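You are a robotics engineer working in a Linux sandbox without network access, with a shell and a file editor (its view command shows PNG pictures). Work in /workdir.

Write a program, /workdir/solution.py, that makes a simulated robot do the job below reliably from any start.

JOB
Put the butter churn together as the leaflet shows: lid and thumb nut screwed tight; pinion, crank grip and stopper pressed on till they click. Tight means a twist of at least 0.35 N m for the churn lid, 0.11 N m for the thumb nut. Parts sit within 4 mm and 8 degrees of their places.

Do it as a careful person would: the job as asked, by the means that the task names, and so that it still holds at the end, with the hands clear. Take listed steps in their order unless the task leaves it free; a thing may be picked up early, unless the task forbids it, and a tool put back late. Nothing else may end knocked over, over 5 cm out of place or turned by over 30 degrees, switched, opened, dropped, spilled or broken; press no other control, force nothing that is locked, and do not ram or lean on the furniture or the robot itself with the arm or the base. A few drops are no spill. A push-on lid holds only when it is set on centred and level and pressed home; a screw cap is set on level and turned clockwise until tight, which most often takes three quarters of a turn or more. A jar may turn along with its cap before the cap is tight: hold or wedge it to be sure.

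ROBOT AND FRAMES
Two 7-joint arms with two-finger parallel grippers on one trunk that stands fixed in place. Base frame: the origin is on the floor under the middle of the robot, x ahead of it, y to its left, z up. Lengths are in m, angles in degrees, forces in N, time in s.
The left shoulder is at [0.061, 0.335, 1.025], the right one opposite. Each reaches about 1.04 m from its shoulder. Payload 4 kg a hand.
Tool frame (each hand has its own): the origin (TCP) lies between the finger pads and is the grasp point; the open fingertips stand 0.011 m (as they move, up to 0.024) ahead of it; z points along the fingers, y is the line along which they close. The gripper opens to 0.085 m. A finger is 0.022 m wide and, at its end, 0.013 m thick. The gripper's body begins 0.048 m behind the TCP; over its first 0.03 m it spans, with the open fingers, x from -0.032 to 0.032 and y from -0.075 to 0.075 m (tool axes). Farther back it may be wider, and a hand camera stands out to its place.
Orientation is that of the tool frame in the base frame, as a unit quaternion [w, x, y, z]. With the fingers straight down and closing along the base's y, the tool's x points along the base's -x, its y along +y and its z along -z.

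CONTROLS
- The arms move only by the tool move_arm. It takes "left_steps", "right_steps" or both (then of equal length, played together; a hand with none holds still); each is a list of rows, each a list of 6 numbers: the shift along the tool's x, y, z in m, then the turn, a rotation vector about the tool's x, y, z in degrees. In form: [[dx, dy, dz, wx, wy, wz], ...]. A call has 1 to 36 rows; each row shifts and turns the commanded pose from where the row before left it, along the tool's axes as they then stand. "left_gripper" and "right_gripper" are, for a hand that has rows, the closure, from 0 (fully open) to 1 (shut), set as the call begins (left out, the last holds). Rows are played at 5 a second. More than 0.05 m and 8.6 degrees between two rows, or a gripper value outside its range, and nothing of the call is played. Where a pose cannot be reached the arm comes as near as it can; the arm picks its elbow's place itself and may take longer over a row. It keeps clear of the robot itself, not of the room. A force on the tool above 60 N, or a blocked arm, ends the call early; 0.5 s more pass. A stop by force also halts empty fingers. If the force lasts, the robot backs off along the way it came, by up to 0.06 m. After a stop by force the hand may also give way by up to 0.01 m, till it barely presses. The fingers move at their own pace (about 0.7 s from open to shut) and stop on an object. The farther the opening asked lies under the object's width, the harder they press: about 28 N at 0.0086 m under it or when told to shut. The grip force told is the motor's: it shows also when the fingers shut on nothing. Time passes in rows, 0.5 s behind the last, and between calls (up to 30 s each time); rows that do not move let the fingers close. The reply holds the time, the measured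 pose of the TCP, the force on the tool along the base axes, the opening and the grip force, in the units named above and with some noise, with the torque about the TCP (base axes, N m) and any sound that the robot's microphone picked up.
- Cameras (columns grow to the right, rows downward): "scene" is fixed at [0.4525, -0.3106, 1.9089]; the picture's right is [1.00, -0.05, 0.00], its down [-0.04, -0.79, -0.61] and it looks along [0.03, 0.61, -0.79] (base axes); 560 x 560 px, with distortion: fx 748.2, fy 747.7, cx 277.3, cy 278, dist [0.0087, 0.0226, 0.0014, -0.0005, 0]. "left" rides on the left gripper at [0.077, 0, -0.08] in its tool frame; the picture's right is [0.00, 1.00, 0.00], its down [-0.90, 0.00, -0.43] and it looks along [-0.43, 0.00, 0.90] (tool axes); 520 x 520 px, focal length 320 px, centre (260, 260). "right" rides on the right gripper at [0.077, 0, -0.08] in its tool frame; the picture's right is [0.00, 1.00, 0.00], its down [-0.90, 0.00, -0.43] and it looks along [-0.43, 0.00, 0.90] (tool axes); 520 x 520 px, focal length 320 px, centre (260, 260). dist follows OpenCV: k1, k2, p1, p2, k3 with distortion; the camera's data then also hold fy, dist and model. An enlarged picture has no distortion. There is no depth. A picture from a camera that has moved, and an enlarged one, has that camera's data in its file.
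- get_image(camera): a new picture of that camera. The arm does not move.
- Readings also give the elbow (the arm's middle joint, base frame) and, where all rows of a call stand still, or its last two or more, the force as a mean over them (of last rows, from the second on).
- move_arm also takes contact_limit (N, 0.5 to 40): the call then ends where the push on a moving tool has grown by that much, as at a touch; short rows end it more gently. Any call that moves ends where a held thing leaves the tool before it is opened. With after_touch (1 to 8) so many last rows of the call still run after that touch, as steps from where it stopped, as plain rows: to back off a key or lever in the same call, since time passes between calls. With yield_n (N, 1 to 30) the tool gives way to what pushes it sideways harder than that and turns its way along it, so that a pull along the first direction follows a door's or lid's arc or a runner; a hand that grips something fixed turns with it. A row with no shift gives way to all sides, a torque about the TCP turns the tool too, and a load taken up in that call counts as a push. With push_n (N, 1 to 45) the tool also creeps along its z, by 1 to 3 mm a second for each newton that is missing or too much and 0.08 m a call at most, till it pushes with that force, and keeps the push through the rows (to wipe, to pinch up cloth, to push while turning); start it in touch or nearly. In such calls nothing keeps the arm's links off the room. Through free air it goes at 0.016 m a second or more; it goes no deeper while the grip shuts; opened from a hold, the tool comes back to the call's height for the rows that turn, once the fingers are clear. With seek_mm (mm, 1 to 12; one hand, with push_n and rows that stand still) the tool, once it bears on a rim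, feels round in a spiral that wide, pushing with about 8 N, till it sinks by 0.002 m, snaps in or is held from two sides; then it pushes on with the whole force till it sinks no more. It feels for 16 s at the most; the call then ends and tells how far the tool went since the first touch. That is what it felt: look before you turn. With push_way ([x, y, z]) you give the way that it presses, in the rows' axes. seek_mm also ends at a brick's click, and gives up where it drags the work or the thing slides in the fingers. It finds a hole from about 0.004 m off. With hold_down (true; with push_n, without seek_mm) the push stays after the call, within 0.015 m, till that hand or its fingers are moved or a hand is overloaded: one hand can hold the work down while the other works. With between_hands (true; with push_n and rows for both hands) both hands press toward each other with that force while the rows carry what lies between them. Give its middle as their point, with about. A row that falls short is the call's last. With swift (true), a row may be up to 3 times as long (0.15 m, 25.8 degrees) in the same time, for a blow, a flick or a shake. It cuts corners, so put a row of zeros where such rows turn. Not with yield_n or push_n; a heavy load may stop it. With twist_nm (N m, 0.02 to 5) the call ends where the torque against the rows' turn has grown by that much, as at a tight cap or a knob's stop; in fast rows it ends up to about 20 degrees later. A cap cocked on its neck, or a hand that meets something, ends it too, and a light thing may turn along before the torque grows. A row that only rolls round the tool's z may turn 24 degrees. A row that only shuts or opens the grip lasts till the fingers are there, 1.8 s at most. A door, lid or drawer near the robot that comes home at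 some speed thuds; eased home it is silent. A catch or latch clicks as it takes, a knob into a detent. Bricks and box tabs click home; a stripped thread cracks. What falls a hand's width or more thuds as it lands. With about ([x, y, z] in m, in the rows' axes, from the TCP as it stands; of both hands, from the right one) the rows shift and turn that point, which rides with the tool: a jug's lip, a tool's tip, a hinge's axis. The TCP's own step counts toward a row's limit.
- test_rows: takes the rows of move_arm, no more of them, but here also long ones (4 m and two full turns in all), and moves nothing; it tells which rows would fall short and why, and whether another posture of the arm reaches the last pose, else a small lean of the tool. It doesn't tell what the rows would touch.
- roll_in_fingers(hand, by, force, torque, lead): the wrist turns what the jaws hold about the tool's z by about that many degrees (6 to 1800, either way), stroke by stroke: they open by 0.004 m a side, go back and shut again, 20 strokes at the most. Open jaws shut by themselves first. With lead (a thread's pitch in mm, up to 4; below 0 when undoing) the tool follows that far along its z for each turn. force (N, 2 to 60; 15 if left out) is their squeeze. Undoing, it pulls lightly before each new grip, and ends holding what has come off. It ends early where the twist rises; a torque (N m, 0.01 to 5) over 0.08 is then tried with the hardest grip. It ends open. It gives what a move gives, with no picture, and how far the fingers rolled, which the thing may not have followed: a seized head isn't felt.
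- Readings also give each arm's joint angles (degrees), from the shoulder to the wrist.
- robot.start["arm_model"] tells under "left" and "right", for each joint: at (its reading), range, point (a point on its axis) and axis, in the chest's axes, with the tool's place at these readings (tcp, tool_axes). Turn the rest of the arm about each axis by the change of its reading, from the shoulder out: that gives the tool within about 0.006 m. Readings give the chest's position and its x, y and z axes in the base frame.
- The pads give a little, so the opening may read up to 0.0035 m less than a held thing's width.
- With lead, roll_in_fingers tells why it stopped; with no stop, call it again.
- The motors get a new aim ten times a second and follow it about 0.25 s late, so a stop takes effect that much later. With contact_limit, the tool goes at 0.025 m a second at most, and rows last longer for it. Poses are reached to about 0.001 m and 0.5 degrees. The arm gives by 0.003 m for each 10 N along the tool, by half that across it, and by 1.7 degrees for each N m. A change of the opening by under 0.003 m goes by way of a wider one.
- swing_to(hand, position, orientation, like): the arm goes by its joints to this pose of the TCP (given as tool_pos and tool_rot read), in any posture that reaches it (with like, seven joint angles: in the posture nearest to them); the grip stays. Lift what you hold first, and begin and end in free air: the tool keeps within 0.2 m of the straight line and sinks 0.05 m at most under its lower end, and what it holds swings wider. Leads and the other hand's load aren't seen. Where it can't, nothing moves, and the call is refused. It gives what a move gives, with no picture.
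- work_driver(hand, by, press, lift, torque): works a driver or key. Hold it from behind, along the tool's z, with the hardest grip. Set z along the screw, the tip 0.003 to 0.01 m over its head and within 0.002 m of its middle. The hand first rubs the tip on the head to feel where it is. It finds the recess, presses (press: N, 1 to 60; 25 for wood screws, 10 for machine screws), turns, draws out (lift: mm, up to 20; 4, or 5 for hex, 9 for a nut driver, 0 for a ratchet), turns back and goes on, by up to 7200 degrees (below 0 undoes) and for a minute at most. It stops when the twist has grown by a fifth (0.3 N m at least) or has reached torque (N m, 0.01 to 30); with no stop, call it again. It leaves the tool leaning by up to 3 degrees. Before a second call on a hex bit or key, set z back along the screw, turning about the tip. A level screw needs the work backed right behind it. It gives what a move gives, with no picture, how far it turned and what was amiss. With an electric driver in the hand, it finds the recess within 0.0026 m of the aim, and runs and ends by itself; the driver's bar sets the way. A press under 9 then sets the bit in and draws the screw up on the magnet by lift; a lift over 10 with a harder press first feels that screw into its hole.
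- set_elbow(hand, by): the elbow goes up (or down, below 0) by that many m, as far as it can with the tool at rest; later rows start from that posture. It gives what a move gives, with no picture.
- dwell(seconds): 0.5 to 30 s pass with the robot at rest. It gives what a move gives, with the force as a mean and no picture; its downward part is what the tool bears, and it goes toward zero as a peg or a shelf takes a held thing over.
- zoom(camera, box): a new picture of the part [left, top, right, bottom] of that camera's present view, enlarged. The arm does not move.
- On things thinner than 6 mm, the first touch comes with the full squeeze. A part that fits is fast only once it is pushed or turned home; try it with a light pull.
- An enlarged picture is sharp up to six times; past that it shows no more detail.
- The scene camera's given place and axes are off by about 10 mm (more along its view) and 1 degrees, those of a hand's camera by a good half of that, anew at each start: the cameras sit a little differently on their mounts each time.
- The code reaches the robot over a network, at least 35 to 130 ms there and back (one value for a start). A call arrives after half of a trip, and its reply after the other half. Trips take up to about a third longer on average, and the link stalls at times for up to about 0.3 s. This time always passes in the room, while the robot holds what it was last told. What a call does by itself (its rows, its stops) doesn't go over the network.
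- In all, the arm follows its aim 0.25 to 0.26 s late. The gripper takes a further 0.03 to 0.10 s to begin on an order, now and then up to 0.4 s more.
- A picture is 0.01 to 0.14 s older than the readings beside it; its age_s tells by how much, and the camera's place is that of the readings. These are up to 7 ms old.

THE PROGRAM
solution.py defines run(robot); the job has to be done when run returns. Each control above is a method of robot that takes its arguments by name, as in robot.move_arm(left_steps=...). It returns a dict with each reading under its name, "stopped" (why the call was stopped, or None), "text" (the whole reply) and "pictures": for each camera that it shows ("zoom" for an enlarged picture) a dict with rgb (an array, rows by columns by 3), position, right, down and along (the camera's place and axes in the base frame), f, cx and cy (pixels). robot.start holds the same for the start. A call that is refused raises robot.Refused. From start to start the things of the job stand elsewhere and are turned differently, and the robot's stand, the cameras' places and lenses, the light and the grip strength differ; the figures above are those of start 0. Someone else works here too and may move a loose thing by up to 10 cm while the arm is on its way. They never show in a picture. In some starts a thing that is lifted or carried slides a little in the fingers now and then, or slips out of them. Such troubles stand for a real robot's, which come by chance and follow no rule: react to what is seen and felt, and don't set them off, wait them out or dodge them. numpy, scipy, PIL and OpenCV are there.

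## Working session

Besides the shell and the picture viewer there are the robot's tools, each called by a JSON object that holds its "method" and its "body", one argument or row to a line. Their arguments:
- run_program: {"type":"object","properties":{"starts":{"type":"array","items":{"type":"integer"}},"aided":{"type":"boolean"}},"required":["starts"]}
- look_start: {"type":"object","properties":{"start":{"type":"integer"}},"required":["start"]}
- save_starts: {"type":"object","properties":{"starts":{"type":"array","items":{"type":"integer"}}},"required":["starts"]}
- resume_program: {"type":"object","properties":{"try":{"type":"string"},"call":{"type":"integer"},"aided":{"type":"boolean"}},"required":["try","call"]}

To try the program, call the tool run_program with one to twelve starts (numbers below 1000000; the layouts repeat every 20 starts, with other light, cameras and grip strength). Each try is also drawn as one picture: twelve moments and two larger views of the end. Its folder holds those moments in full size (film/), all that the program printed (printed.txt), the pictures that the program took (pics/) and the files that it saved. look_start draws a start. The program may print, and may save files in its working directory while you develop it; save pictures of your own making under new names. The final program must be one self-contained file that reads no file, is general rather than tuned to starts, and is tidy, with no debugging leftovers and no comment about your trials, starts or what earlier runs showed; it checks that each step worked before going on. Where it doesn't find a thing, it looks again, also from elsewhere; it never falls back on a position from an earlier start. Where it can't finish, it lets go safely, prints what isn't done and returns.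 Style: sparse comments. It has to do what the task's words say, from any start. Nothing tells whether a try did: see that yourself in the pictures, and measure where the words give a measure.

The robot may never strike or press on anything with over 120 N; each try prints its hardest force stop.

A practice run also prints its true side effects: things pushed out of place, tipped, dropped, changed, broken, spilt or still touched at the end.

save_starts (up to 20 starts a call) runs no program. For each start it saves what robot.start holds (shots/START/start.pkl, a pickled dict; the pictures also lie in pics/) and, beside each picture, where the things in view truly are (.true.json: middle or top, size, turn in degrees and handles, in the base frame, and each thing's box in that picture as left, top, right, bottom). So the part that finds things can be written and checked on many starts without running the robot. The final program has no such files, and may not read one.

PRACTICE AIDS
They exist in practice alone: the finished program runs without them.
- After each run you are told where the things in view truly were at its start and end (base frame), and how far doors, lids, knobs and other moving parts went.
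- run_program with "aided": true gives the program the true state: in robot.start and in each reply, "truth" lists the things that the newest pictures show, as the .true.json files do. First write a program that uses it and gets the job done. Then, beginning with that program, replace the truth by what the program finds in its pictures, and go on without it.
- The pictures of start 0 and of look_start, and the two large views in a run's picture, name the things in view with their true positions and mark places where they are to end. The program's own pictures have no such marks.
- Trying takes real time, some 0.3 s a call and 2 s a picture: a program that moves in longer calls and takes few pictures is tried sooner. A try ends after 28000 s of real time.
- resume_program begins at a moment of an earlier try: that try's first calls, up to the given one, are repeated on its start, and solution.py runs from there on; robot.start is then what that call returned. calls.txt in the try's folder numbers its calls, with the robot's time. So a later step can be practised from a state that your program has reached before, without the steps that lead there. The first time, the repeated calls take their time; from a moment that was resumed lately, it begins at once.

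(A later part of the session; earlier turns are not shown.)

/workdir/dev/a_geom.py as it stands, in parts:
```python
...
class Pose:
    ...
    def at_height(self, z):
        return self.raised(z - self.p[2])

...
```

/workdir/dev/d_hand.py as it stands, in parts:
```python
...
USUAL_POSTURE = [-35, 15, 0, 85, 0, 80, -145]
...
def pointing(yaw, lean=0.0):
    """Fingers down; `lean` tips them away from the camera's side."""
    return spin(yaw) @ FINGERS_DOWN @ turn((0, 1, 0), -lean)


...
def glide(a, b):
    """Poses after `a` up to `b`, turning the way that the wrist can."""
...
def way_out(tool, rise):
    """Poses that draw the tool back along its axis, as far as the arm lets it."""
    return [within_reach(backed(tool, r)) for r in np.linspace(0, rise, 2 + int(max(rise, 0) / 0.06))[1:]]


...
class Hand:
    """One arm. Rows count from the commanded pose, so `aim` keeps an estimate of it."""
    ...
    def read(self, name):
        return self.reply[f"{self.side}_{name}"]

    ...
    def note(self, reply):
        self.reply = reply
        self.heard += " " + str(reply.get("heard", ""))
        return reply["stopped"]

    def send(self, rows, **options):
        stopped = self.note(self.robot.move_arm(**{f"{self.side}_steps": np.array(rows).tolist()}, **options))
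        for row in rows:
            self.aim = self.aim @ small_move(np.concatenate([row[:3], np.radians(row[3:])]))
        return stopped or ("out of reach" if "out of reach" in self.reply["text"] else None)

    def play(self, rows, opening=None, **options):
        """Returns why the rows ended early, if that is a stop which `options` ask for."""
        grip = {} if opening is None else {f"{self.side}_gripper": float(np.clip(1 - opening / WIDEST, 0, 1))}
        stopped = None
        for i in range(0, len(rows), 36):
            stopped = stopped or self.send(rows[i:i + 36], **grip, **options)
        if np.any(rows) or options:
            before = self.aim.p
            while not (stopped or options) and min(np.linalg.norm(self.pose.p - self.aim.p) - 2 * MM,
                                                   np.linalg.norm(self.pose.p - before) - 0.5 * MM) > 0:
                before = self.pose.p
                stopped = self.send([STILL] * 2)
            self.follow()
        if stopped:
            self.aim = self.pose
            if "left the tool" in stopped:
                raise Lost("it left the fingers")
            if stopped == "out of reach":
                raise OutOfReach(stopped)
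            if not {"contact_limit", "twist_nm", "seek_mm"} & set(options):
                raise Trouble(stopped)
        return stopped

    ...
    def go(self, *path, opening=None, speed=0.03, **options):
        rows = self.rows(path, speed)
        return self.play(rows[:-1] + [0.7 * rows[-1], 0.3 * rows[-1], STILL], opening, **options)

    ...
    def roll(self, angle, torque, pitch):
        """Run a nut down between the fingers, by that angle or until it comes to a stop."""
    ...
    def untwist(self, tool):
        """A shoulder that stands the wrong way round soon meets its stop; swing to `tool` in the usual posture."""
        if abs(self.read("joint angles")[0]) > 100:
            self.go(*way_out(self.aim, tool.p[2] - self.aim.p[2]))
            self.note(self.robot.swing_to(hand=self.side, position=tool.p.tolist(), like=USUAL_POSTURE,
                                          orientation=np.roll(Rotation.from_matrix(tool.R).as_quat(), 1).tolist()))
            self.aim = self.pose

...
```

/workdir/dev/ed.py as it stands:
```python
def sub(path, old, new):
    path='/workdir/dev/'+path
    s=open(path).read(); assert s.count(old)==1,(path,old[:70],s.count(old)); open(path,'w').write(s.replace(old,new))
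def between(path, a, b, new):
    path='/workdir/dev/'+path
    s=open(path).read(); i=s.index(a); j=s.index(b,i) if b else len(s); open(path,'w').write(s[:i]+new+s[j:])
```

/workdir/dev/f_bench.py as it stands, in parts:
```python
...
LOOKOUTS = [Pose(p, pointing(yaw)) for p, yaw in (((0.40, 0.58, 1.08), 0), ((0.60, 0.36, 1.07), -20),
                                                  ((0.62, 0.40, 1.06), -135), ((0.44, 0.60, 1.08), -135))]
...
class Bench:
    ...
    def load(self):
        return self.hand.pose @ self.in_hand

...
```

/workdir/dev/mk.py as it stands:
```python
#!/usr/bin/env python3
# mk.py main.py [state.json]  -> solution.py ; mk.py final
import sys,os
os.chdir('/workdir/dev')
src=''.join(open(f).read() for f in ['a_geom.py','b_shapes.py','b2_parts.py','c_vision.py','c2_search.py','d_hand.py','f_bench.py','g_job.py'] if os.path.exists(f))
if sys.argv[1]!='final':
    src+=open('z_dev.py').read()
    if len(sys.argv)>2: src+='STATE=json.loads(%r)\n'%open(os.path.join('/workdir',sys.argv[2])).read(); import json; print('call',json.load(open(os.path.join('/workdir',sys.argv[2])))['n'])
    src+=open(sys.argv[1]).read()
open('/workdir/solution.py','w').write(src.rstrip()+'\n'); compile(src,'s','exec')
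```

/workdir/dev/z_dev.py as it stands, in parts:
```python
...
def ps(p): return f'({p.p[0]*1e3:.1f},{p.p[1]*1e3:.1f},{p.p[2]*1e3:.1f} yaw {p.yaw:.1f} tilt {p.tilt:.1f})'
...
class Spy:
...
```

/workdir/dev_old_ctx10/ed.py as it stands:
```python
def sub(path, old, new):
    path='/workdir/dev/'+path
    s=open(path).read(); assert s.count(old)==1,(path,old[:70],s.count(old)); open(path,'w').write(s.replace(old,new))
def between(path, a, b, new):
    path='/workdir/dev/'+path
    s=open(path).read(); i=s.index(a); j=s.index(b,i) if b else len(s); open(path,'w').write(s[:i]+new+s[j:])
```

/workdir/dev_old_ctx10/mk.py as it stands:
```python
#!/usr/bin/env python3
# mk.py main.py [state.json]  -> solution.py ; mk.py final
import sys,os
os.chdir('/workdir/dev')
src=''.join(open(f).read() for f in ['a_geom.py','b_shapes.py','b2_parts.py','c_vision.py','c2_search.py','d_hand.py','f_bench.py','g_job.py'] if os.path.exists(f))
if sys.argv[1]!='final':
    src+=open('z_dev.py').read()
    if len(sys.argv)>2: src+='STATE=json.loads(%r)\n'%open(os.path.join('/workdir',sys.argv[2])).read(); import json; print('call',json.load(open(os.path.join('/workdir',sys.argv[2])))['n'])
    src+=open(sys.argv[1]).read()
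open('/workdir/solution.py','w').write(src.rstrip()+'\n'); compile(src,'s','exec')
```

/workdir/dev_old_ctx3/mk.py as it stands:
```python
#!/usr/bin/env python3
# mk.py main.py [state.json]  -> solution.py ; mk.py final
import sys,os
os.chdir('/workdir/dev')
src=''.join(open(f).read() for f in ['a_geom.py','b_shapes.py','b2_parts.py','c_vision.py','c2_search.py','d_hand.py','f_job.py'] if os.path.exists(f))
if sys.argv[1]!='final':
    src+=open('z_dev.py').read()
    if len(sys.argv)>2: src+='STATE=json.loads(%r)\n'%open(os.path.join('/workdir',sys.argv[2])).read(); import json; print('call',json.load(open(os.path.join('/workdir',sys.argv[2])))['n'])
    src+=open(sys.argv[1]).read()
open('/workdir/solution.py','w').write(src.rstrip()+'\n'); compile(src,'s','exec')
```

```bash
cd /workdir && sed -n '/def travel/,/^$/p;/def choose/,/^$/p;/def arm_can/,/^$/p' dev/f_bench.py; grep -n "lift_elbow" dev/[dfg]_*.py
```

```text
    def travel(self, goal, opening=None):
        """Go to `goal`; empty fingers take the `opening` on the way."""
        opening = None if self.held else opening
        self.hand.lift_elbow(0.06)
        rise, onward = self.route(goal, opening)
        if rise[-1].p[2] < self.hand.aim.p[2] + 0.002:
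            rise = []
        if opening and rise:
            self.hand.go(*rise)
        self.hand.go(*([] if opening else rise), *onward, opening=opening)
        self.hand.lift_elbow(0.06)

    def choose(self, options, *but):
        """The best of the (cost, tool, opening, ...) options for the hand, which may touch the things `but`."""
        top, chosen, points = -np.inf, None, self.obstacles(*but)
        for cost, *option in sorted(options, key=lambda option: option[0]):
            if 12 - cost < top:
                break
            value = self.merit(*option[:2], points) - cost
            if value > top:
                top, chosen = value, option
        if chosen is None:
            raise GiveUp("the arm cannot get there")
        self.chosen = chosen[0]
        return chosen

dev/d_hand.py:253:    def lift_elbow(self, sag=0.0):
dev/f_bench.py:108:        self.hand.lift_elbow(0.06)
dev/f_bench.py:115:        self.hand.lift_elbow(0.06)
dev/g_job.py:227:        hand.lift_elbow()
dev/g_job.py:275:        hand.lift_elbow()
```

```bash
cd /workdir && n=$(grep -n -m1 "Q5" runs/083_start324/log.txt | cut -d: -f1); sed -n "$((n-14)),$((n+6))p" runs/083_start324/log.txt | grep -v TRUTH | sed 's/F \[[^]]*\]//; s/move_arm //; s/contact_limit/cl/' | cut -c1-250; echo ...; grep "^ *#\|^!" runs/083_start324/log.txt | sed -n '/Q5/,$p' | sed 's/F \[[^]]*\]//; s/move_arm //; s/contact_limit/cl/; s/Tz.*q7/q7/' | cut -c1-190 | awk 'NR%3==0' | head -24; grep -h -o "Q5 [-0-9.]*" runs/0[5-8]*/log.txt | awk '{a=$2<0?-$2:$2; h[int(a/10)*10]++} END{for(k in h) print k,h[k]}' | sort -n | tr '\n' ';'
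```

```text
 AT dasher (438.0,445.9,778.8 yaw 118.3 tilt 102.6) mid [0.4775 0.3775 0.7611]
 #107 t255.5 {steps: 3, cl: 6} (527.1,290.1,792.5 yaw -60.2 tilt 47.8)  Tz 0.01 w 0.0308 q7 -124.2 el [0.36, 0.06, 1.14]
 #108 t258.3 {steps: 11, cl: 6} (511.8,317.2,765.7 yaw -60.1 tilt 48.3)  Tz -0.01 w 0.0308 q7 -123.6 el [0.37, 0.06, 1.14]
 #109 t259.5 {steps: 1, gripper: 1.0} (511.8,317.2,765.6 yaw -60.1 tilt 48.3)  Tz 0.0 w 0.0079 q7 -123.6 el [0.37, 0.06, 1.14]
 #110 t261.2 {steps: 5} (511.4,317.4,796.0 yaw -60.0 tilt 48.1)  Tz -0.02 w 0.0079 q7 -122.4 el [0.36, 0.06, 1.16]
 grip dasher s=0.52 skew 55.1 (-108.7,0.4,-103.4 yaw 0.3 tilt 55.1) True
> set_on dasher
 #112 t271.5 {steps: 36} (633.1,276.5,909.1 yaw -168.7 tilt 0.2)  Tz 0.02 w 0.0079 q7 -8.7 el [0.34, 0.27, 1.33]
 #113 t277.1 {steps: 25} (703.5,254.1,1037.9 yaw 137.7 tilt 45.2)  Tz -0.01 w 0.0079 q7 40.3 el [0.39, 0.15, 1.22]
 locate jar Fit(587.8,533.6,740.2 yaw -16.8 tilt 0.0) s=0.45
 grip dasher s=0.48 skew 54.5 (-107.4,0.1,-104.8 yaw 0.5 tilt 54.5) True
 #116 t282.1 {steps: 20} (596.7,513.0,1034.5 yaw 112.4 tilt 54.7)  Tz 0.02 w 0.0079 q7 70.1 el [0.39, 0.26, 1.28]
 grip dasher s=0.55 skew 51.2 (-104.3,-0.0,-109.9 yaw 87.1 tilt 51.2) True
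 #118 t290.3 {steps: 24, cl: 6} (570.0,523.5,929.7 yaw 27.3 tilt 51.2)  Tz 0.02 w 0.0079 q7 11.9 Q5 158.1 el [0.23, 0.38, 1.41]
 > slide_on (587.8,533.6,746.7 yaw 113.0 tilt 0.0) (587.8,533.6,770.7 yaw 113.0 tilt 0.0)
  #119 t293.1 {steps: 11, cl: 6} (570.4,524.1,898.4 yaw 27.7 tilt 51.7)  Tz 0.05 w 0.0079 q7 8.8 Q5 161.1 el [0.26, 0.4, 1.39]
  #120 t294.8 {steps: 5, push_n: 7.0} (570.4,524.1,898.4 yaw 27.6 tilt 51.7)  Tz 0.05 w 0.0079 q7 8.7 Q5 161.2 el [0.26, 0.4, 1.39]
 < slide_on True 
> fasten dasher
 #121 t296.4 {steps: 5, push_n: 1.0} (569.9,524.1,898.5 yaw 27.7 tilt 51.6)  Tz 0.04 w 0.0079 q7 8.8 Q5 161.1 el [0.26, 0.4, 1.39]
...
  #120 t294.8 {steps: 5, push_n: 7.0} (570.4,524.1,898.4 yaw 27.6 tilt 51.7)  q7 8.7 Q5 161.2 el [0.26, 0.4, 1.39]
 #123 t299.6 {steps: 7} (532.1,500.0,958.9 yaw 27.2 tilt 51.1)  q7 16.6 Q5 152.1 el [0.17, 0.36, 1.43]
#127 t320.4 {steps: 4, gripper: 0.0} (608.2,533.5,1031.5 yaw 0.6 tilt 0.2)  q7 30.9 Q5 160.3 el [0.34, 0.37, 1.34]
 #130 t332.9 {steps: 23, gripper: 0.388} (680.3,406.1,843.6 yaw -33.5 tilt 0.2)  q7 62.3 Q5 141.2 el [0.41, 0.26, 1.25]
 #134 t340.4 {steps: 1, gripper: 1.0} (680.2,407.8,784.5 yaw -33.5 tilt 0.2)  q7 64.2 Q5 138.9 el [0.43, 0.26, 1.22]
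 #138 t346.1 {steps: 2} (656.8,502.6,976.3 yaw -24.6 tilt 0.3)  q7 58.4 Q5 144.0 el [0.39, 0.33, 1.29]
  #145 t354.6 {steps: 16, cl: 6} (586.4,534.9,902.7 yaw -24.2 tilt 0.6)  q7 70.4 Q5 144.5 el [0.37, 0.32, 1.31]
! fasten OutOfReach('out of reach')
 #149 t363.7 {steps: 18, push_n: 18.0, twist_nm: 0.15} (589.7,535.4,900.5 yaw -150.7 tilt 0.2)  q7 174.9 Q5 175.7 el [0.33, 0.43, 1.34] left hand out of reach, approached as far as the arm c
! fasten OutOfReach('out of reach')
 #152 t366.1 {steps: 18, push_n: 18.0, twist_nm: 0.15} (589.8,535.4,900.5 yaw -150.7 tilt 0.2)  q7 175.0 Q5 175.7 el [0.33, 0.43, 1.34] left hand out of reach, approached as far as the arm c
! fasten OutOfReach('out of reach')
 #155 t368.6 {steps: 18, push_n: 18.0, twist_nm: 0.15} (589.9,535.4,900.5 yaw -150.7 tilt 0.1)  q7 175.0 Q5 175.7 el [0.33, 0.43, 1.34] left hand out of reach, approached as far as the arm c
! fasten OutOfReach('out of reach')
 #158 t371.1 {steps: 18, push_n: 18.0, twist_nm: 0.15} (589.9,535.4,900.5 yaw -150.7 tilt 0.1)  q7 175.0 Q5 175.7 el [0.33, 0.43, 1.34] left hand out of reach, approached as far as the arm c
! fasten OutOfReach('out of reach')
 #162 t382.5 {steps: 26} (328.4,422.8,1100.5 yaw -0.8 tilt 0.3)  q7 45.7 Q5 165.2 el [0.1, 0.21, 1.43]
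90 2;100 8;110 14;120 6;130 2;140 9;150 2;160 8;170 16;
```

```bash
cd /workdir && rm -rf runs/079*/pics runs/08[0-3]*/pics && python3 - <<'E'
exec(open('/workdir/dev/ed.py').read())
sub('d_hand.py','''        """A shoulder that stands the wrong way round soon meets its stop; swing to `tool` in the usual posture."""
        if abs(self.read("joint angles")[0]) > 100:
''','''        """A shoulder or wrist that has flipped over soon meets its stop; swing to `tool` in the usual posture."""
        joints = self.read("joint angles")
        if abs(joints[0]) > 100 or joints[5] < 0:
''')
E
cat > dev/e26.py <<'E'
def run(robot):
    robot=Spy(robot); hand=Hand(robot,'left')
    print(hand.read('joint angles'),ps(hand.pose)); hand.untwist(LOOKOUTS[0]); print(hand.read('joint angles'),ps(hand.pose),hand.reply['stopped'])
E
python3 dev/mk.py e26.py; grep -n "LOOKOUTS =" -A2 dev/f_bench.py
```

```text
5:LOOKOUTS = [Pose(p, pointing(yaw)) for p, yaw in (((0.40, 0.58, 1.08), 0), ((0.60, 0.36, 1.07), -20),
6-                                                  ((0.62, 0.40, 1.06), -135), ((0.44, 0.60, 1.08), -135))]
7-PARKED, CLEAR = Pose((0.28, -0.1, 1.15), pointing(0)), Pose((0.33, 0.42, 1.1), pointing(0))
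```

{"method": "resume_program", "body": {
  "try": "083_start324",
  "call": 124,
  "aided": true
}}

```text
start 324: the program ran to its end; ended at 299 s after 0 calls; force stops 0; side effects: none; picture: runs/084_start324/film.png
truly, at the start (base frame, m): churn jar middle [0.562, 0.542, 0.802], turned -17.0 degrees; churn dasher middle [0.425, 0.644, 0.829], turned 74.0 degrees; shaft bush middle [0.358, 0.429, 0.75], turned 74.0 degrees; drive gear middle [0.299, 0.68, 0.752], turned 55.0 degrees; churn crank middle [0.561, 0.274, 0.756], turned 3.0 degrees; churn lid middle [0.681, 0.406, 0.782], turned -34.0 degrees; pinion gear middle [0.429, 0.482, 0.75], turned 82.0 degrees; thumb nut middle [0.734, 0.306, 0.751], turned 8.0 degrees; crank grip middle [0.66, 0.157, 0.762], turned 79.0 degrees; stopper middle [0.327, 0.612, 0.754], turned 32.0 degrees; dasher block middle [0.425, 0.644, 0.754], turned 74.0 degrees; churn leaflet middle [0.814, 0.651, 0.873], turned -58.0 degrees
truly, at the end (base frame, m): churn jar middle [0.562, 0.54, 0.802], turned -17.0 degrees; churn dasher middle [0.55, 0.705, 0.765], turned -6.0 degrees; shaft bush middle [0.358, 0.429, 0.75], turned 74.0 degrees; drive gear middle [0.299, 0.68, 0.752], turned 55.0 degrees; churn crank middle [0.561, 0.274, 0.756], turned 3.0 degrees; churn lid middle [0.681, 0.406, 0.782], turned -34.0 degrees; pinion gear middle [0.429, 0.482, 0.75], turned 82.0 degrees; thumb nut middle [0.734, 0.306, 0.751], turned 8.0 degrees; crank grip middle [0.66, 0.157, 0.762], turned 79.0 degrees; stopper middle [0.327, 0.612, 0.754], turned 32.0 degrees; dasher block middle [0.425, 0.644, 0.754], turned 74.0 degrees; churn leaflet middle [0.816, 0.651, 0.873], turned -59.0 degrees
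[-14.2, 20.3, -1.8, 137.1, 157.1, 29.9, 11.7] (536.2,495.3,935.7 yaw -153.6 tilt 128.7)
[-14.2, 20.3, -1.8, 137.1, 157.1, 29.9, 11.7] (536.2,495.3,935.7 yaw -153.6 tilt 128.7) None
```

```bash
cd /workdir && python3 - <<'E'
exec(open('/workdir/dev/ed.py').read())
sub('d_hand.py','''abs(joints[0]) > 100 or joints[5] < 0:''','''abs(joints[0]) > 100 or abs(joints[4]) > 120 or joints[5] < 0:''')
E
cat > dev/e26.py <<'E'
def run(robot):
    robot=Spy(robot); hand=Hand(robot,'left')
    def say(w): print(w,hand.read('joint angles'),ps(hand.pose),hand.reply['stopped'])
    say('start'); hand.untwist(LOOKOUTS[0]); say('untwisted')
    for p,yaw in (((0.608,0.533,1.03),0),((0.68,0.406,0.9),-33)):
        hand.go(*glide(hand.aim,Pose((p[0],p[1],1.06),pointing(yaw))))
        t=hand.aim; j=hand.read('joint angles'); q=np.roll(Rotation.from_matrix(t.R).as_quat(),1).tolist()
        hand.note(robot.swing_to(hand='left',position=t.p.tolist(),orientation=q,like=[*j[:4],j[4]+160*(1 if j[4]<10 else -1),-j[5],j[6]+180])); hand.aim=hand.pose
        hand.go(hand.aim.at_height(p[2])); say('flipped'); hand.untwist(LOOKOUTS[0]); say('untwisted')
E
python3 dev/mk.py e26.py
```

```text
(no output)
```

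{"method": "resume_program", "body": {
  "try": "083_start324",
  "call": 124,
  "aided": true
}}

```text
start 324: the program crashed; ended at 317 s after 4 calls; force stops 0; side effects: none; picture: runs/085_start324/film.png
truly, at the start (base frame, m): churn jar middle [0.562, 0.542, 0.802], turned -17.0 degrees; churn dasher middle [0.425, 0.644, 0.829], turned 74.0 degrees; shaft bush middle [0.358, 0.429, 0.75], turned 74.0 degrees; drive gear middle [0.299, 0.68, 0.752], turned 55.0 degrees; churn crank middle [0.561, 0.274, 0.756], turned 3.0 degrees; churn lid middle [0.681, 0.406, 0.782], turned -34.0 degrees; pinion gear middle [0.429, 0.482, 0.75], turned 82.0 degrees; thumb nut middle [0.734, 0.306, 0.751], turned 8.0 degrees; crank grip middle [0.66, 0.157, 0.762], turned 79.0 degrees; stopper middle [0.327, 0.612, 0.754], turned 32.0 degrees; dasher block middle [0.425, 0.644, 0.754], turned 74.0 degrees; churn leaflet middle [0.814, 0.651, 0.873], turned -58.0 degrees
truly, at the end (base frame, m): churn jar middle [0.562, 0.54, 0.802], turned -17.0 degrees; churn dasher middle [0.55, 0.705, 0.765], turned -6.0 degrees; shaft bush middle [0.358, 0.429, 0.75], turned 74.0 degrees; drive gear middle [0.299, 0.68, 0.752], turned 55.0 degrees; churn crank middle [0.561, 0.274, 0.756], turned 3.0 degrees; churn lid middle [0.681, 0.406, 0.782], turned -34.0 degrees; pinion gear middle [0.429, 0.482, 0.75], turned 82.0 degrees; thumb nut middle [0.734, 0.306, 0.751], turned 8.0 degrees; crank grip middle [0.66, 0.157, 0.762], turned 79.0 degrees; stopper middle [0.327, 0.612, 0.754], turned 32.0 degrees; churn leaflet middle [0.816, 0.651, 0.873], turned -59.0 degrees; dasher block middle [0.425, 0.644, 0.754], turned 74.0 degrees
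start [-14.2, 20.3, -1.8, 137.1, 157.1, 29.9, 11.7] (536.0,495.3,935.6 yaw -153.6 tilt 128.6) None
untwisted [-34.4, 15.0, 2.8, 82.6, -0.6, 82.2, -142.7] (399.7,580.2,1079.7 yaw 179.9 tilt 179.7) None
Traceback (most recent call last):
  File "solution.py", line 1970, in run
    hand.note(robot.swing_to(hand='left',position=t.p.tolist(),orientation=q,like=[*j[:4],j[4]+160*(1 if j[4]<10 else -1),-j[5],j[6]+180])); hand.aim=hand.pose
              ~~~~~~~~~~~~~~^^^^^^^^^^^^^^^^^^^^^^^^^^^^^^^^^^^^^^^^^^^^^^^^^^^^^^^^^^^^^^^^^^^^^^^^^^^^^^^^^^^^^^^^^^^^^^^^^^^^^^^^^^^^^^
  File "solution.py", line 1882, in f
    r=s.last=getattr(s.r,k)(**a); s.upd(r)
             ~~~~~~~~~~~~~~^^^^^
Refused: it found no way there; nothing moved
```

```bash
cd /workdir && cat > dev/e26.py <<'E'
def run(robot):
    robot=Spy(robot); hand=Hand(robot,'left')
    def say(w): print(w,hand.read('joint angles'),ps(hand.pose),hand.reply['stopped'])
    hand.go(*way_out(hand.aim,0.08)); hand.go(*glide(hand.aim,Pose((0.608,0.533,1.03),pointing(0)))); say('down')
    try: hand.untwist(LOOKOUTS[0]); say('untwisted'); return
    except robot.Refused as e: print('refused',e)
    hand.go(*glide(hand.aim,Pose((0.55,0.5,1.1),pointing(15))))
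    for lean in (15,30,45,60,75,90):
        try: hand.go(*glide(hand.aim,Pose((0.55+lean*0.002,0.5+lean*0.0005,1.1+lean*0.001),pointing(15,lean))))
        except Trouble as e: print(e)
        say(f'lean {lean}')
        try: hand.untwist(LOOKOUTS[0]); say('untwisted'); return
        except robot.Refused as e: print('refused',e)
E
python3 dev/mk.py e26.py
```

```text
(no output)
```

{"method": "resume_program", "body": {
  "try": "083_start324",
  "call": 124,
  "aided": true
}}

```text
start 324: the program ran to its end; ended at 319 s after 4 calls; force stops 0; side effects: none; picture: runs/086_start324/film.png
truly, at the start (base frame, m): churn jar middle [0.562, 0.542, 0.802], turned -17.0 degrees; churn dasher middle [0.425, 0.644, 0.829], turned 74.0 degrees; shaft bush middle [0.358, 0.429, 0.75], turned 74.0 degrees; drive gear middle [0.299, 0.68, 0.752], turned 55.0 degrees; churn crank middle [0.561, 0.274, 0.756], turned 3.0 degrees; churn lid middle [0.681, 0.406, 0.782], turned -34.0 degrees; pinion gear middle [0.429, 0.482, 0.75], turned 82.0 degrees; thumb nut middle [0.734, 0.306, 0.751], turned 8.0 degrees; crank grip middle [0.66, 0.157, 0.762], turned 79.0 degrees; stopper middle [0.327, 0.612, 0.754], turned 32.0 degrees; dasher block middle [0.425, 0.644, 0.754], turned 74.0 degrees; churn leaflet middle [0.814, 0.651, 0.873], turned -58.0 degrees
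truly, at the end (base frame, m): churn jar middle [0.562, 0.54, 0.802], turned -17.0 degrees; churn dasher middle [0.55, 0.705, 0.765], turned -6.0 degrees; shaft bush middle [0.358, 0.429, 0.75], turned 74.0 degrees; drive gear middle [0.299, 0.68, 0.752], turned 55.0 degrees; churn crank middle [0.561, 0.274, 0.756], turned 3.0 degrees; churn lid middle [0.681, 0.406, 0.782], turned -34.0 degrees; pinion gear middle [0.429, 0.482, 0.75], turned 82.0 degrees; thumb nut middle [0.734, 0.306, 0.751], turned 8.0 degrees; crank grip middle [0.66, 0.157, 0.762], turned 79.0 degrees; stopper middle [0.327, 0.612, 0.754], turned 32.0 degrees; dasher block middle [0.425, 0.644, 0.754], turned 74.0 degrees
down [-2.0, 44.3, 46.6, 52.0, 149.7, -93.8, 37.1] (608.7,532.7,1029.9 yaw 179.9 tilt 179.7) None
untwisted [-34.5, 15.0, 2.6, 82.7, -0.5, 82.2, -142.8] (399.7,580.0,1079.7 yaw 179.8 tilt 179.8) None
```

```bash
cd /workdir && python3 - <<'E'
exec(open('/workdir/dev/ed.py').read())
sub('d_hand.py','''            self.note(self.robot.swing_to(hand=self.side, position=tool.p.tolist(), like=USUAL_POSTURE,
                                          orientation=np.roll(Rotation.from_matrix(tool.R).as_quat(), 1).tolist()))
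''','''            quat = np.roll(Rotation.from_matrix(tool.R).as_quat(), 1).tolist()
            with suppress(self.robot.Refused):
                self.note(self.robot.swing_to(hand=self.side, position=tool.p.tolist(), orientation=quat,
                                              like=USUAL_POSTURE))
''')
E
python3 dev/mk.py final && awk 'length>120' solution.py | wc -l && cp solution.py dev/final_087.py && diff dev/final_078.py solution.py
```

```text
0
939a940,944
>     def unwind(self):
>         """Rolling may leave the wrist so far round that only the joint's own reading tells how it stands."""
>         back = max(self.read("joint angles")[6] + 60, 0)
>         self.go(*(self.aim.turned(spin(angle), self.aim.p) for angle in (back / 2, back)))
> 
946,947c951,953
<         """A shoulder that stands the wrong way round soon meets its stop; swing to `tool` in the usual posture."""
<         if abs(self.read("joint angles")[0]) > 100:
---
>         """A shoulder or wrist that has flipped over soon meets its stop; swing to `tool` in the usual posture."""
>         joints = self.read("joint angles")
>         if abs(joints[0]) > 100 or abs(joints[4]) > 120 or joints[5] < 0:
949,950c955,958
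<             self.note(self.robot.swing_to(hand=self.side, position=tool.p.tolist(), like=USUAL_POSTURE,
<                                           orientation=np.roll(Rotation.from_matrix(tool.R).as_quat(), 1).tolist()))
---
>             quat = np.roll(Rotation.from_matrix(tool.R).as_quat(), 1).tolist()
>             with suppress(self.robot.Refused):
>                 self.note(self.robot.swing_to(hand=self.side, position=tool.p.tolist(), orientation=quat,
>                                               like=USUAL_POSTURE))
1436a1445
>     free_run = NUT_RUN
1623c1632
<         self.seated = True
---
>         self.seated, self.free_run = True, NUT_RUN
1712,1713c1721,1723
<         back = max(-150 - wrist_turn(hand.aim), 0)
<         hand.go(*glide(hand.aim, hand.aim.turned(spin(back), hand.aim.p)))
---
>         if hand.opening < PARTS["nut"].width + 0.005:
>             hand.set_fingers(hand.opening + 0.013)
>         hand.unwind()
1721,1722c1731,1732
<         seat = self.seat("nut")
<         self.hand.roll(NUT_RUN, 0.07, NUT_PITCH)
---
>         seat, run, self.free_run = self.seat("nut"), self.free_run, 0
>         self.hand.roll(run, 0.07, NUT_PITCH)
1728a1739
>         sunk = seat.p[2] - self.at["nut"].p[2]
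1729a1741
>             self.free_run = NUT_RUN * (1 - max(sunk + 0.0015, 0) / NUT_TRAVEL)
1731c1743
<         if seat.p[2] - self.at["nut"].p[2] < NUT_TRAVEL / 2:
---
>         if sunk < NUT_TRAVEL / 2:
```

{"method": "run_program", "body": {
  "starts": [283,284,285,286,287,288,289]
}}

```text
start 283: the program ran to its end; ended at 606 s after 284 calls; force stops 0; side effects: none; picture: runs/087_start283/film.png
truly, at the start (base frame, m): churn jar middle [0.5, 0.498, 0.802], turned -43.0 degrees; churn dasher middle [0.504, 0.675, 0.829], turned 28.0 degrees; shaft bush middle [0.323, 0.487, 0.75], turned 31.0 degrees; drive gear middle [0.276, 0.625, 0.752], turned 40.0 degrees; churn crank middle [0.583, 0.3, 0.756], turned -61.0 degrees; churn lid middle [0.716, 0.381, 0.782], turned -35.0 degrees; pinion gear middle [0.402, 0.657, 0.75], turned 23.0 degrees; thumb nut middle [0.517, 0.287, 0.751], turned 30.0 degrees; crank grip middle [0.617, 0.214, 0.762], turned 52.0 degrees; stopper middle [0.472, 0.752, 0.754], turned 75.0 degrees; dasher block middle [0.504, 0.675, 0.754], turned 28.0 degrees; churn leaflet middle [0.806, 0.634, 0.873], turned -41.0 degrees
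truly, at the end (base frame, m): churn jar middle [0.503, 0.494, 0.802], turned -47.0 degrees; churn dasher middle [0.521, 0.474, 0.828], turned 2.0 degrees; shaft bush middle [0.521, 0.474, 0.883], turned 3.0 degrees; drive gear middle [0.546, 0.449, 0.906], turned -5.0 degrees; churn crank middle [0.567, 0.427, 0.934], turned -45.0 degrees; churn lid middle [0.521, 0.474, 0.896], turned -46.0 degrees; pinion gear middle [0.521, 0.474, 0.904], turned -30.0 degrees; thumb nut middle [0.546, 0.448, 0.942], turned -77.0 degrees; crank grip middle [0.589, 0.405, 0.951], turned 66.0 degrees; stopper middle [0.498, 0.499, 0.885], turned 19.0 degrees
The churn is put together.

start 284: the program ran to its end; ended at 707 s after 348 calls; force stops 0; side effects: none; picture: runs/087_start284/film.png
truly, at the start (base frame, m): churn jar middle [0.562, 0.542, 0.802], turned -17.0 degrees; churn dasher middle [0.425, 0.644, 0.829], turned 74.0 degrees; shaft bush middle [0.358, 0.429, 0.75], turned 74.0 degrees; drive gear middle [0.299, 0.68, 0.752], turned 55.0 degrees; churn crank middle [0.561, 0.274, 0.756], turned 3.0 degrees; churn lid middle [0.681, 0.406, 0.782], turned -34.0 degrees; pinion gear middle [0.429, 0.482, 0.75], turned 82.0 degrees; thumb nut middle [0.734, 0.306, 0.751], turned 8.0 degrees; crank grip middle [0.66, 0.157, 0.762], turned 79.0 degrees; stopper middle [0.327, 0.612, 0.754], turned 32.0 degrees; dasher block middle [0.425, 0.644, 0.754], turned 74.0 degrees
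truly, at the end (base frame, m): churn jar middle [0.563, 0.543, 0.802], turned -19.0 degrees; churn dasher middle [0.588, 0.533, 0.828], turned 81.0 degrees; shaft bush middle [0.588, 0.534, 0.883], turned 95.0 degrees; drive gear middle [0.622, 0.522, 0.906], turned 14.0 degrees; churn crank middle [0.651, 0.512, 0.934], turned -19.0 degrees; churn lid middle [0.588, 0.534, 0.896], turned -19.0 degrees; pinion gear middle [0.588, 0.533, 0.904], turned 93.0 degrees; thumb nut middle [0.622, 0.522, 0.942], turned -101.0 degrees; crank grip middle [0.68, 0.502, 0.951], turned 125.0 degrees; stopper middle [0.556, 0.545, 0.885], turned -4.0 degrees; dasher block middle [0.425, 0.644, 0.754], turned 74.0 degrees
The churn is put together.

start 285: the program ran to its end; ended at 757 s after 363 calls; force stops 0; side effects: none; picture: runs/087_start285/film.png
truly, at the start (base frame, m): churn jar middle [0.577, 0.522, 0.802], turned -26.0 degrees; churn dasher middle [0.409, 0.611, 0.829], turned 72.0 degrees; shaft bush middle [0.459, 0.426, 0.75], turned 28.0 degrees; drive gear middle [0.305, 0.648, 0.752], turned 33.0 degrees; churn crank middle [0.539, 0.301, 0.756], turned -50.0 degrees; churn lid middle [0.683, 0.368, 0.782], turned -27.0 degrees; pinion gear middle [0.349, 0.521, 0.75], turned 49.0 degrees; thumb nut middle [0.61, 0.241, 0.751], turned 29.0 degrees; crank grip middle [0.82, 0.335, 0.762], turned 49.0 degrees; stopper middle [0.328, 0.719, 0.754], turned 75.0 degrees; dasher block middle [0.409, 0.611, 0.754], turned 72.0 degrees; churn leaflet middle [0.697, 0.76, 0.873], turned -47.0 degrees
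truly, at the end (base frame, m): churn jar middle [0.589, 0.541, 0.802], turned -28.0 degrees; churn dasher middle [0.613, 0.529, 0.828], turned 53.0 degrees; shaft bush middle [0.613, 0.529, 0.883], turned 45.0 degrees; drive gear middle [0.645, 0.513, 0.906], turned -89.0 degrees; churn crank middle [0.672, 0.499, 0.934], turned -26.0 degrees; churn lid middle [0.612, 0.529, 0.896], turned -26.0 degrees; pinion gear middle [0.613, 0.529, 0.904], turned 45.0 degrees; thumb nut middle [0.645, 0.513, 0.942], turned -67.0 degrees; crank grip middle [0.699, 0.485, 0.951], turned 64.0 degrees; stopper middle [0.582, 0.544, 0.885], turned 30.0 degrees; dasher block middle [0.409, 0.611, 0.754], turned 72.0 degrees
The churn is put together.

start 286: the program ran to its end; ended at 672 s after 337 calls; force stops 0; side effects: none; picture: runs/087_start286/film.png
truly, at the start (base frame, m): churn jar middle [0.5, 0.509, 0.802], turned -45.0 degrees; churn dasher middle [0.527, 0.688, 0.829], turned 25.0 degrees; shaft bush middle [0.421, 0.4, 0.75], turned 36.0 degrees; drive gear middle [0.394, 0.639, 0.752], turned 78.0 degrees; churn crank middle [0.58, 0.294, 0.756], turned -39.0 degrees; churn lid middle [0.708, 0.418, 0.782], turned -22.0 degrees; pinion gear middle [0.326, 0.54, 0.75], turned 72.0 degrees; thumb nut middle [0.527, 0.251, 0.751], turned 47.0 degrees; crank grip middle [0.785, 0.32, 0.762], turned 28.0 degrees; stopper middle [0.337, 0.677, 0.754], turned 66.0 degrees; dasher block middle [0.527, 0.688, 0.754], turned 25.0 degrees
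truly, at the end (base frame, m): churn jar middle [0.5, 0.507, 0.802], turned -47.0 degrees; churn dasher middle [0.518, 0.487, 0.828], turned 0.0 degrees; shaft bush middle [0.518, 0.488, 0.883], turned 59.0 degrees; drive gear middle [0.541, 0.461, 0.906], turned 53.0 degrees; churn crank middle [0.561, 0.437, 0.934], turned -50.0 degrees; churn lid middle [0.518, 0.488, 0.896], turned -50.0 degrees; pinion gear middle [0.518, 0.487, 0.904], turned 23.0 degrees; thumb nut middle [0.541, 0.46, 0.942], turned -54.0 degrees; crank grip middle [0.581, 0.414, 0.951], turned 39.0 degrees; stopper middle [0.496, 0.513, 0.885], turned 7.0 degrees
The churn is put together.

start 287: the program ran to its end; ended at 964 s after 591 calls; force stops 0; side effects: churn pinion on the floor; picture: runs/087_start287/film.png
truly, at the start (base frame, m): churn jar middle [0.54, 0.548, 0.802], turned -22.0 degrees; churn dasher middle [0.459, 0.704, 0.829], turned 24.0 degrees; shaft bush middle [0.462, 0.422, 0.75], turned 14.0 degrees; drive gear middle [0.26, 0.608, 0.752], turned 49.0 degrees; churn crank middle [0.549, 0.286, 0.756], turned -43.0 degrees; churn lid middle [0.713, 0.402, 0.782], turned -20.0 degrees; pinion gear middle [0.298, 0.48, 0.75], turned 33.0 degrees; thumb nut middle [0.624, 0.327, 0.751], turned 79.0 degrees; crank grip middle [0.81, 0.301, 0.762], turned 76.0 degrees; stopper middle [0.358, 0.729, 0.754], turned 54.0 degrees; dasher block middle [0.459, 0.704, 0.754], turned 24.0 degrees
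truly, at the end (base frame, m): churn jar middle [0.539, 0.546, 0.802], turned -21.0 degrees; churn dasher middle [0.564, 0.536, 0.828], turned 8.0 degrees; shaft bush middle [0.564, 0.537, 0.883], turned 16.0 degrees; drive gear middle [0.26, 0.608, 0.752], turned 49.0 degrees; churn crank middle [0.549, 0.286, 0.756], turned -43.0 degrees; churn lid middle [0.564, 0.537, 0.896], turned -18.0 degrees; pinion gear middle [0.352, 0.471, 0.009], turned 98.0 degrees; thumb nut middle [0.624, 0.327, 0.751], turned 79.0 degrees; crank grip middle [0.81, 0.301, 0.762], turned 76.0 degrees; stopper middle [0.358, 0.729, 0.754], turned 54.0 degrees
Stopped: it is nowhere to be seen. Not fitted: pinion, gear, crank, nut, grip, stopper

start 288: the program ran to its end; ended at 627 s after 295 calls; force stops 0; side effects: none; picture: runs/087_start288/film.png
truly, at the start (base frame, m): churn jar middle [0.551, 0.511, 0.802], turned -21.0 degrees; churn dasher middle [0.444, 0.679, 0.829], turned 41.0 degrees; shaft bush middle [0.344, 0.449, 0.75], turned 15.0 degrees; drive gear middle [0.309, 0.644, 0.752], turned 23.0 degrees; churn crank middle [0.485, 0.312, 0.756], turned -21.0 degrees; churn lid middle [0.678, 0.367, 0.782], turned 3.0 degrees; pinion gear middle [0.404, 0.586, 0.75], turned 19.0 degrees; thumb nut middle [0.585, 0.275, 0.751], turned 50.0 degrees; crank grip middle [0.783, 0.302, 0.762], turned 41.0 degrees; stopper middle [0.334, 0.731, 0.754], turned 74.0 degrees; dasher block middle [0.444, 0.679, 0.754], turned 41.0 degrees
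truly, at the end (base frame, m): churn jar middle [0.554, 0.516, 0.802], turned -27.0 degrees; churn dasher middle [0.577, 0.504, 0.828], turned 12.0 degrees; shaft bush middle [0.577, 0.504, 0.883], turned 9.0 degrees; drive gear middle [0.611, 0.489, 0.906], turned -11.0 degrees; churn crank middle [0.638, 0.476, 0.934], turned -25.0 degrees; churn lid middle [0.578, 0.504, 0.896], turned -24.0 degrees; pinion gear middle [0.577, 0.504, 0.904], turned -4.0 degrees; thumb nut middle [0.61, 0.489, 0.942], turned -49.0 degrees; crank grip middle [0.665, 0.463, 0.951], turned 54.0 degrees; stopper middle [0.547, 0.518, 0.885], turned 32.0 degrees
The churn is put together.

start 289: the program ran to its end; ended at 631 s after 291 calls; force stops 0; side effects: none; picture: runs/087_start289/film.png
truly, at the start (base frame, m): churn jar middle [0.566, 0.522, 0.802], turned -57.0 degrees; churn dasher middle [0.426, 0.667, 0.829], turned 71.0 degrees; shaft bush middle [0.413, 0.554, 0.75], turned 51.0 degrees; drive gear middle [0.271, 0.625, 0.752], turned 43.0 degrees; churn crank middle [0.475, 0.358, 0.756], turned -34.0 degrees; churn lid middle [0.694, 0.343, 0.782], turned -5.0 degrees; pinion gear middle [0.416, 0.497, 0.75], turned 29.0 degrees; thumb nut middle [0.587, 0.222, 0.751], turned 35.0 degrees; crank grip middle [0.823, 0.304, 0.762], turned 22.0 degrees; stopper middle [0.39, 0.785, 0.754], turned 9.0 degrees; dasher block middle [0.426, 0.667, 0.754], turned 71.0 degrees; churn leaflet middle [0.719, 0.768, 0.873], turned -30.0 degrees
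truly, at the end (base frame, m): churn jar middle [0.566, 0.519, 0.802], turned -57.0 degrees; churn dasher middle [0.58, 0.497, 0.828], turned 52.0 degrees; shaft bush middle [0.58, 0.497, 0.883], turned 35.0 degrees; drive gear middle [0.601, 0.468, 0.906], turned -4.0 degrees; churn crank middle [0.619, 0.442, 0.934], turned -55.0 degrees; churn lid middle [0.58, 0.497, 0.896], turned -55.0 degrees; pinion gear middle [0.58, 0.497, 0.904], turned 11.0 degrees; thumb nut middle [0.601, 0.467, 0.942], turned -69.0 degrees; crank grip middle [0.636, 0.417, 0.951], turned 25.0 degrees; stopper middle [0.561, 0.525, 0.885], turned -55.0 degrees; dasher block middle [0.426, 0.667, 0.754], turned 71.0 degrees
The churn is put together.
```

```bash
cd /workdir && python3 - <<'E'
from PIL import Image, ImageDraw
import glob, json
fs=[f for f in sorted(glob.glob('runs/087_start287/pics/*.png'))]
ns=[int(f.split('/')[-1][:3]) for f in fs]
sel=[f for f,n in zip(fs,ns) if n>150][:48]
W=Image.new('RGB',(8*180,6*180))
for i,f in enumerate(sel):
    c=Image.open(f).convert('RGB').resize((180,180)); j=json.load(open(f[:-3]+'json')); p=j.get('position') or j.get('pos')
    d=ImageDraw.Draw(c); d.text((3,3),f.split('/')[-1][:3]+' '+(' '.join('%.2f'%v for v in p) if p else ''),fill='red'); W.paste(c,(i%8*180,i//8*180))
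W.save('/tmp/p287.png'); print(len(fs))
E
```

```text
418
```

View /tmp/p287.png

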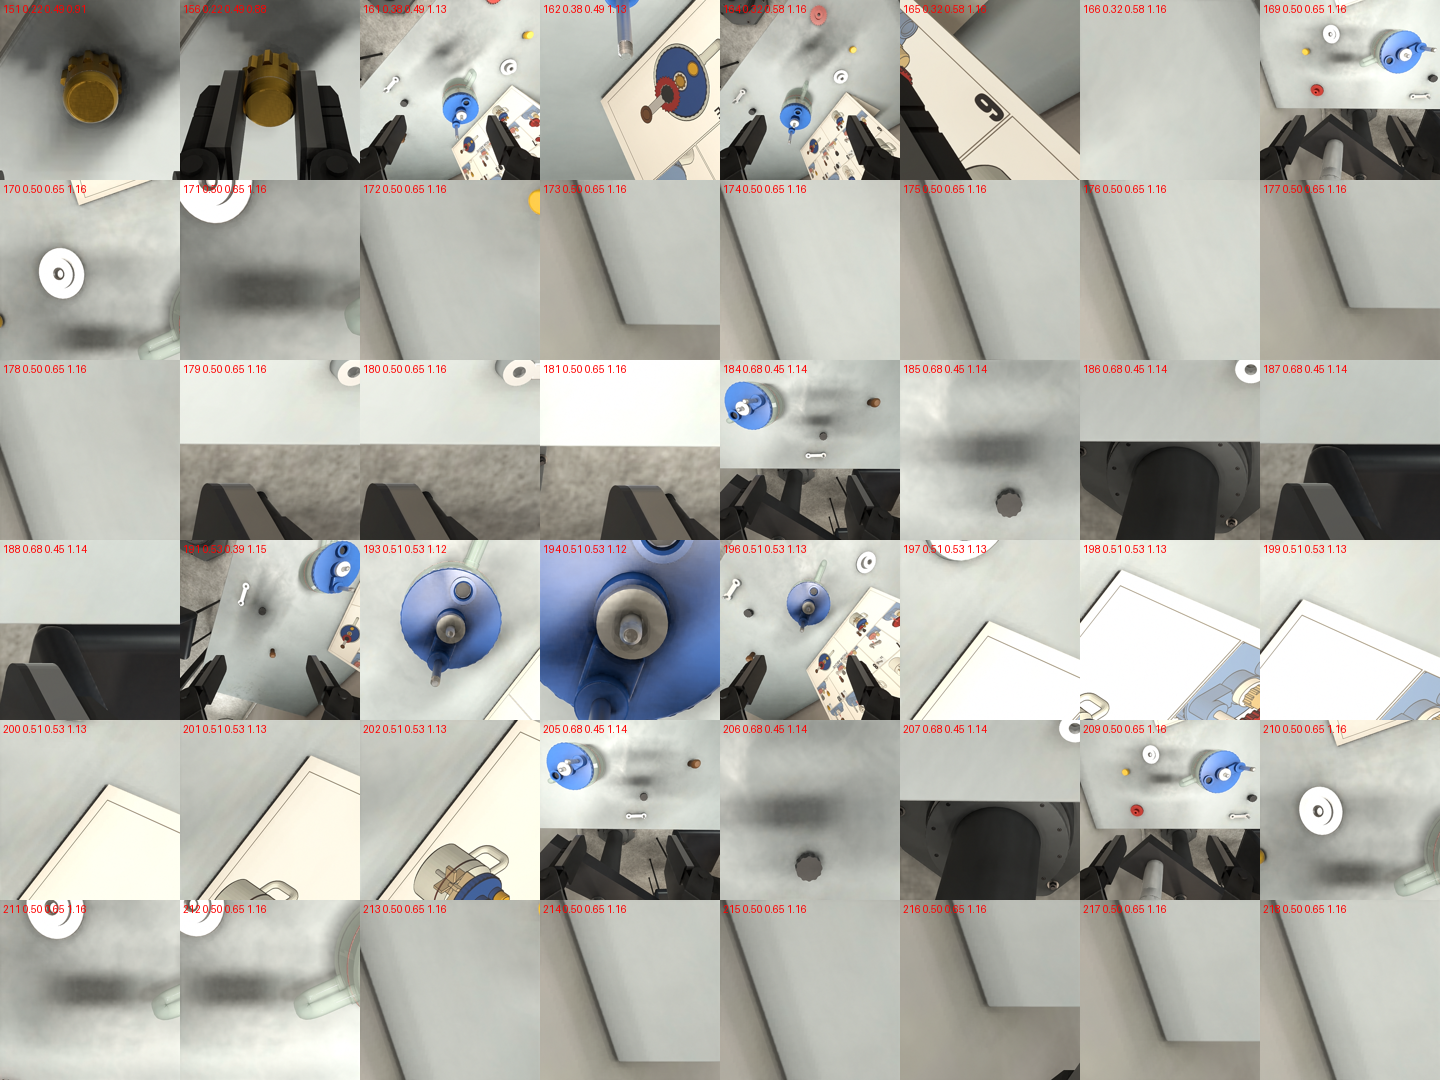

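```bash
cd /workdir && rm -rf runs/087*/pics && cmp solution.py dev/final_087.py
```

```text
(no output)
```

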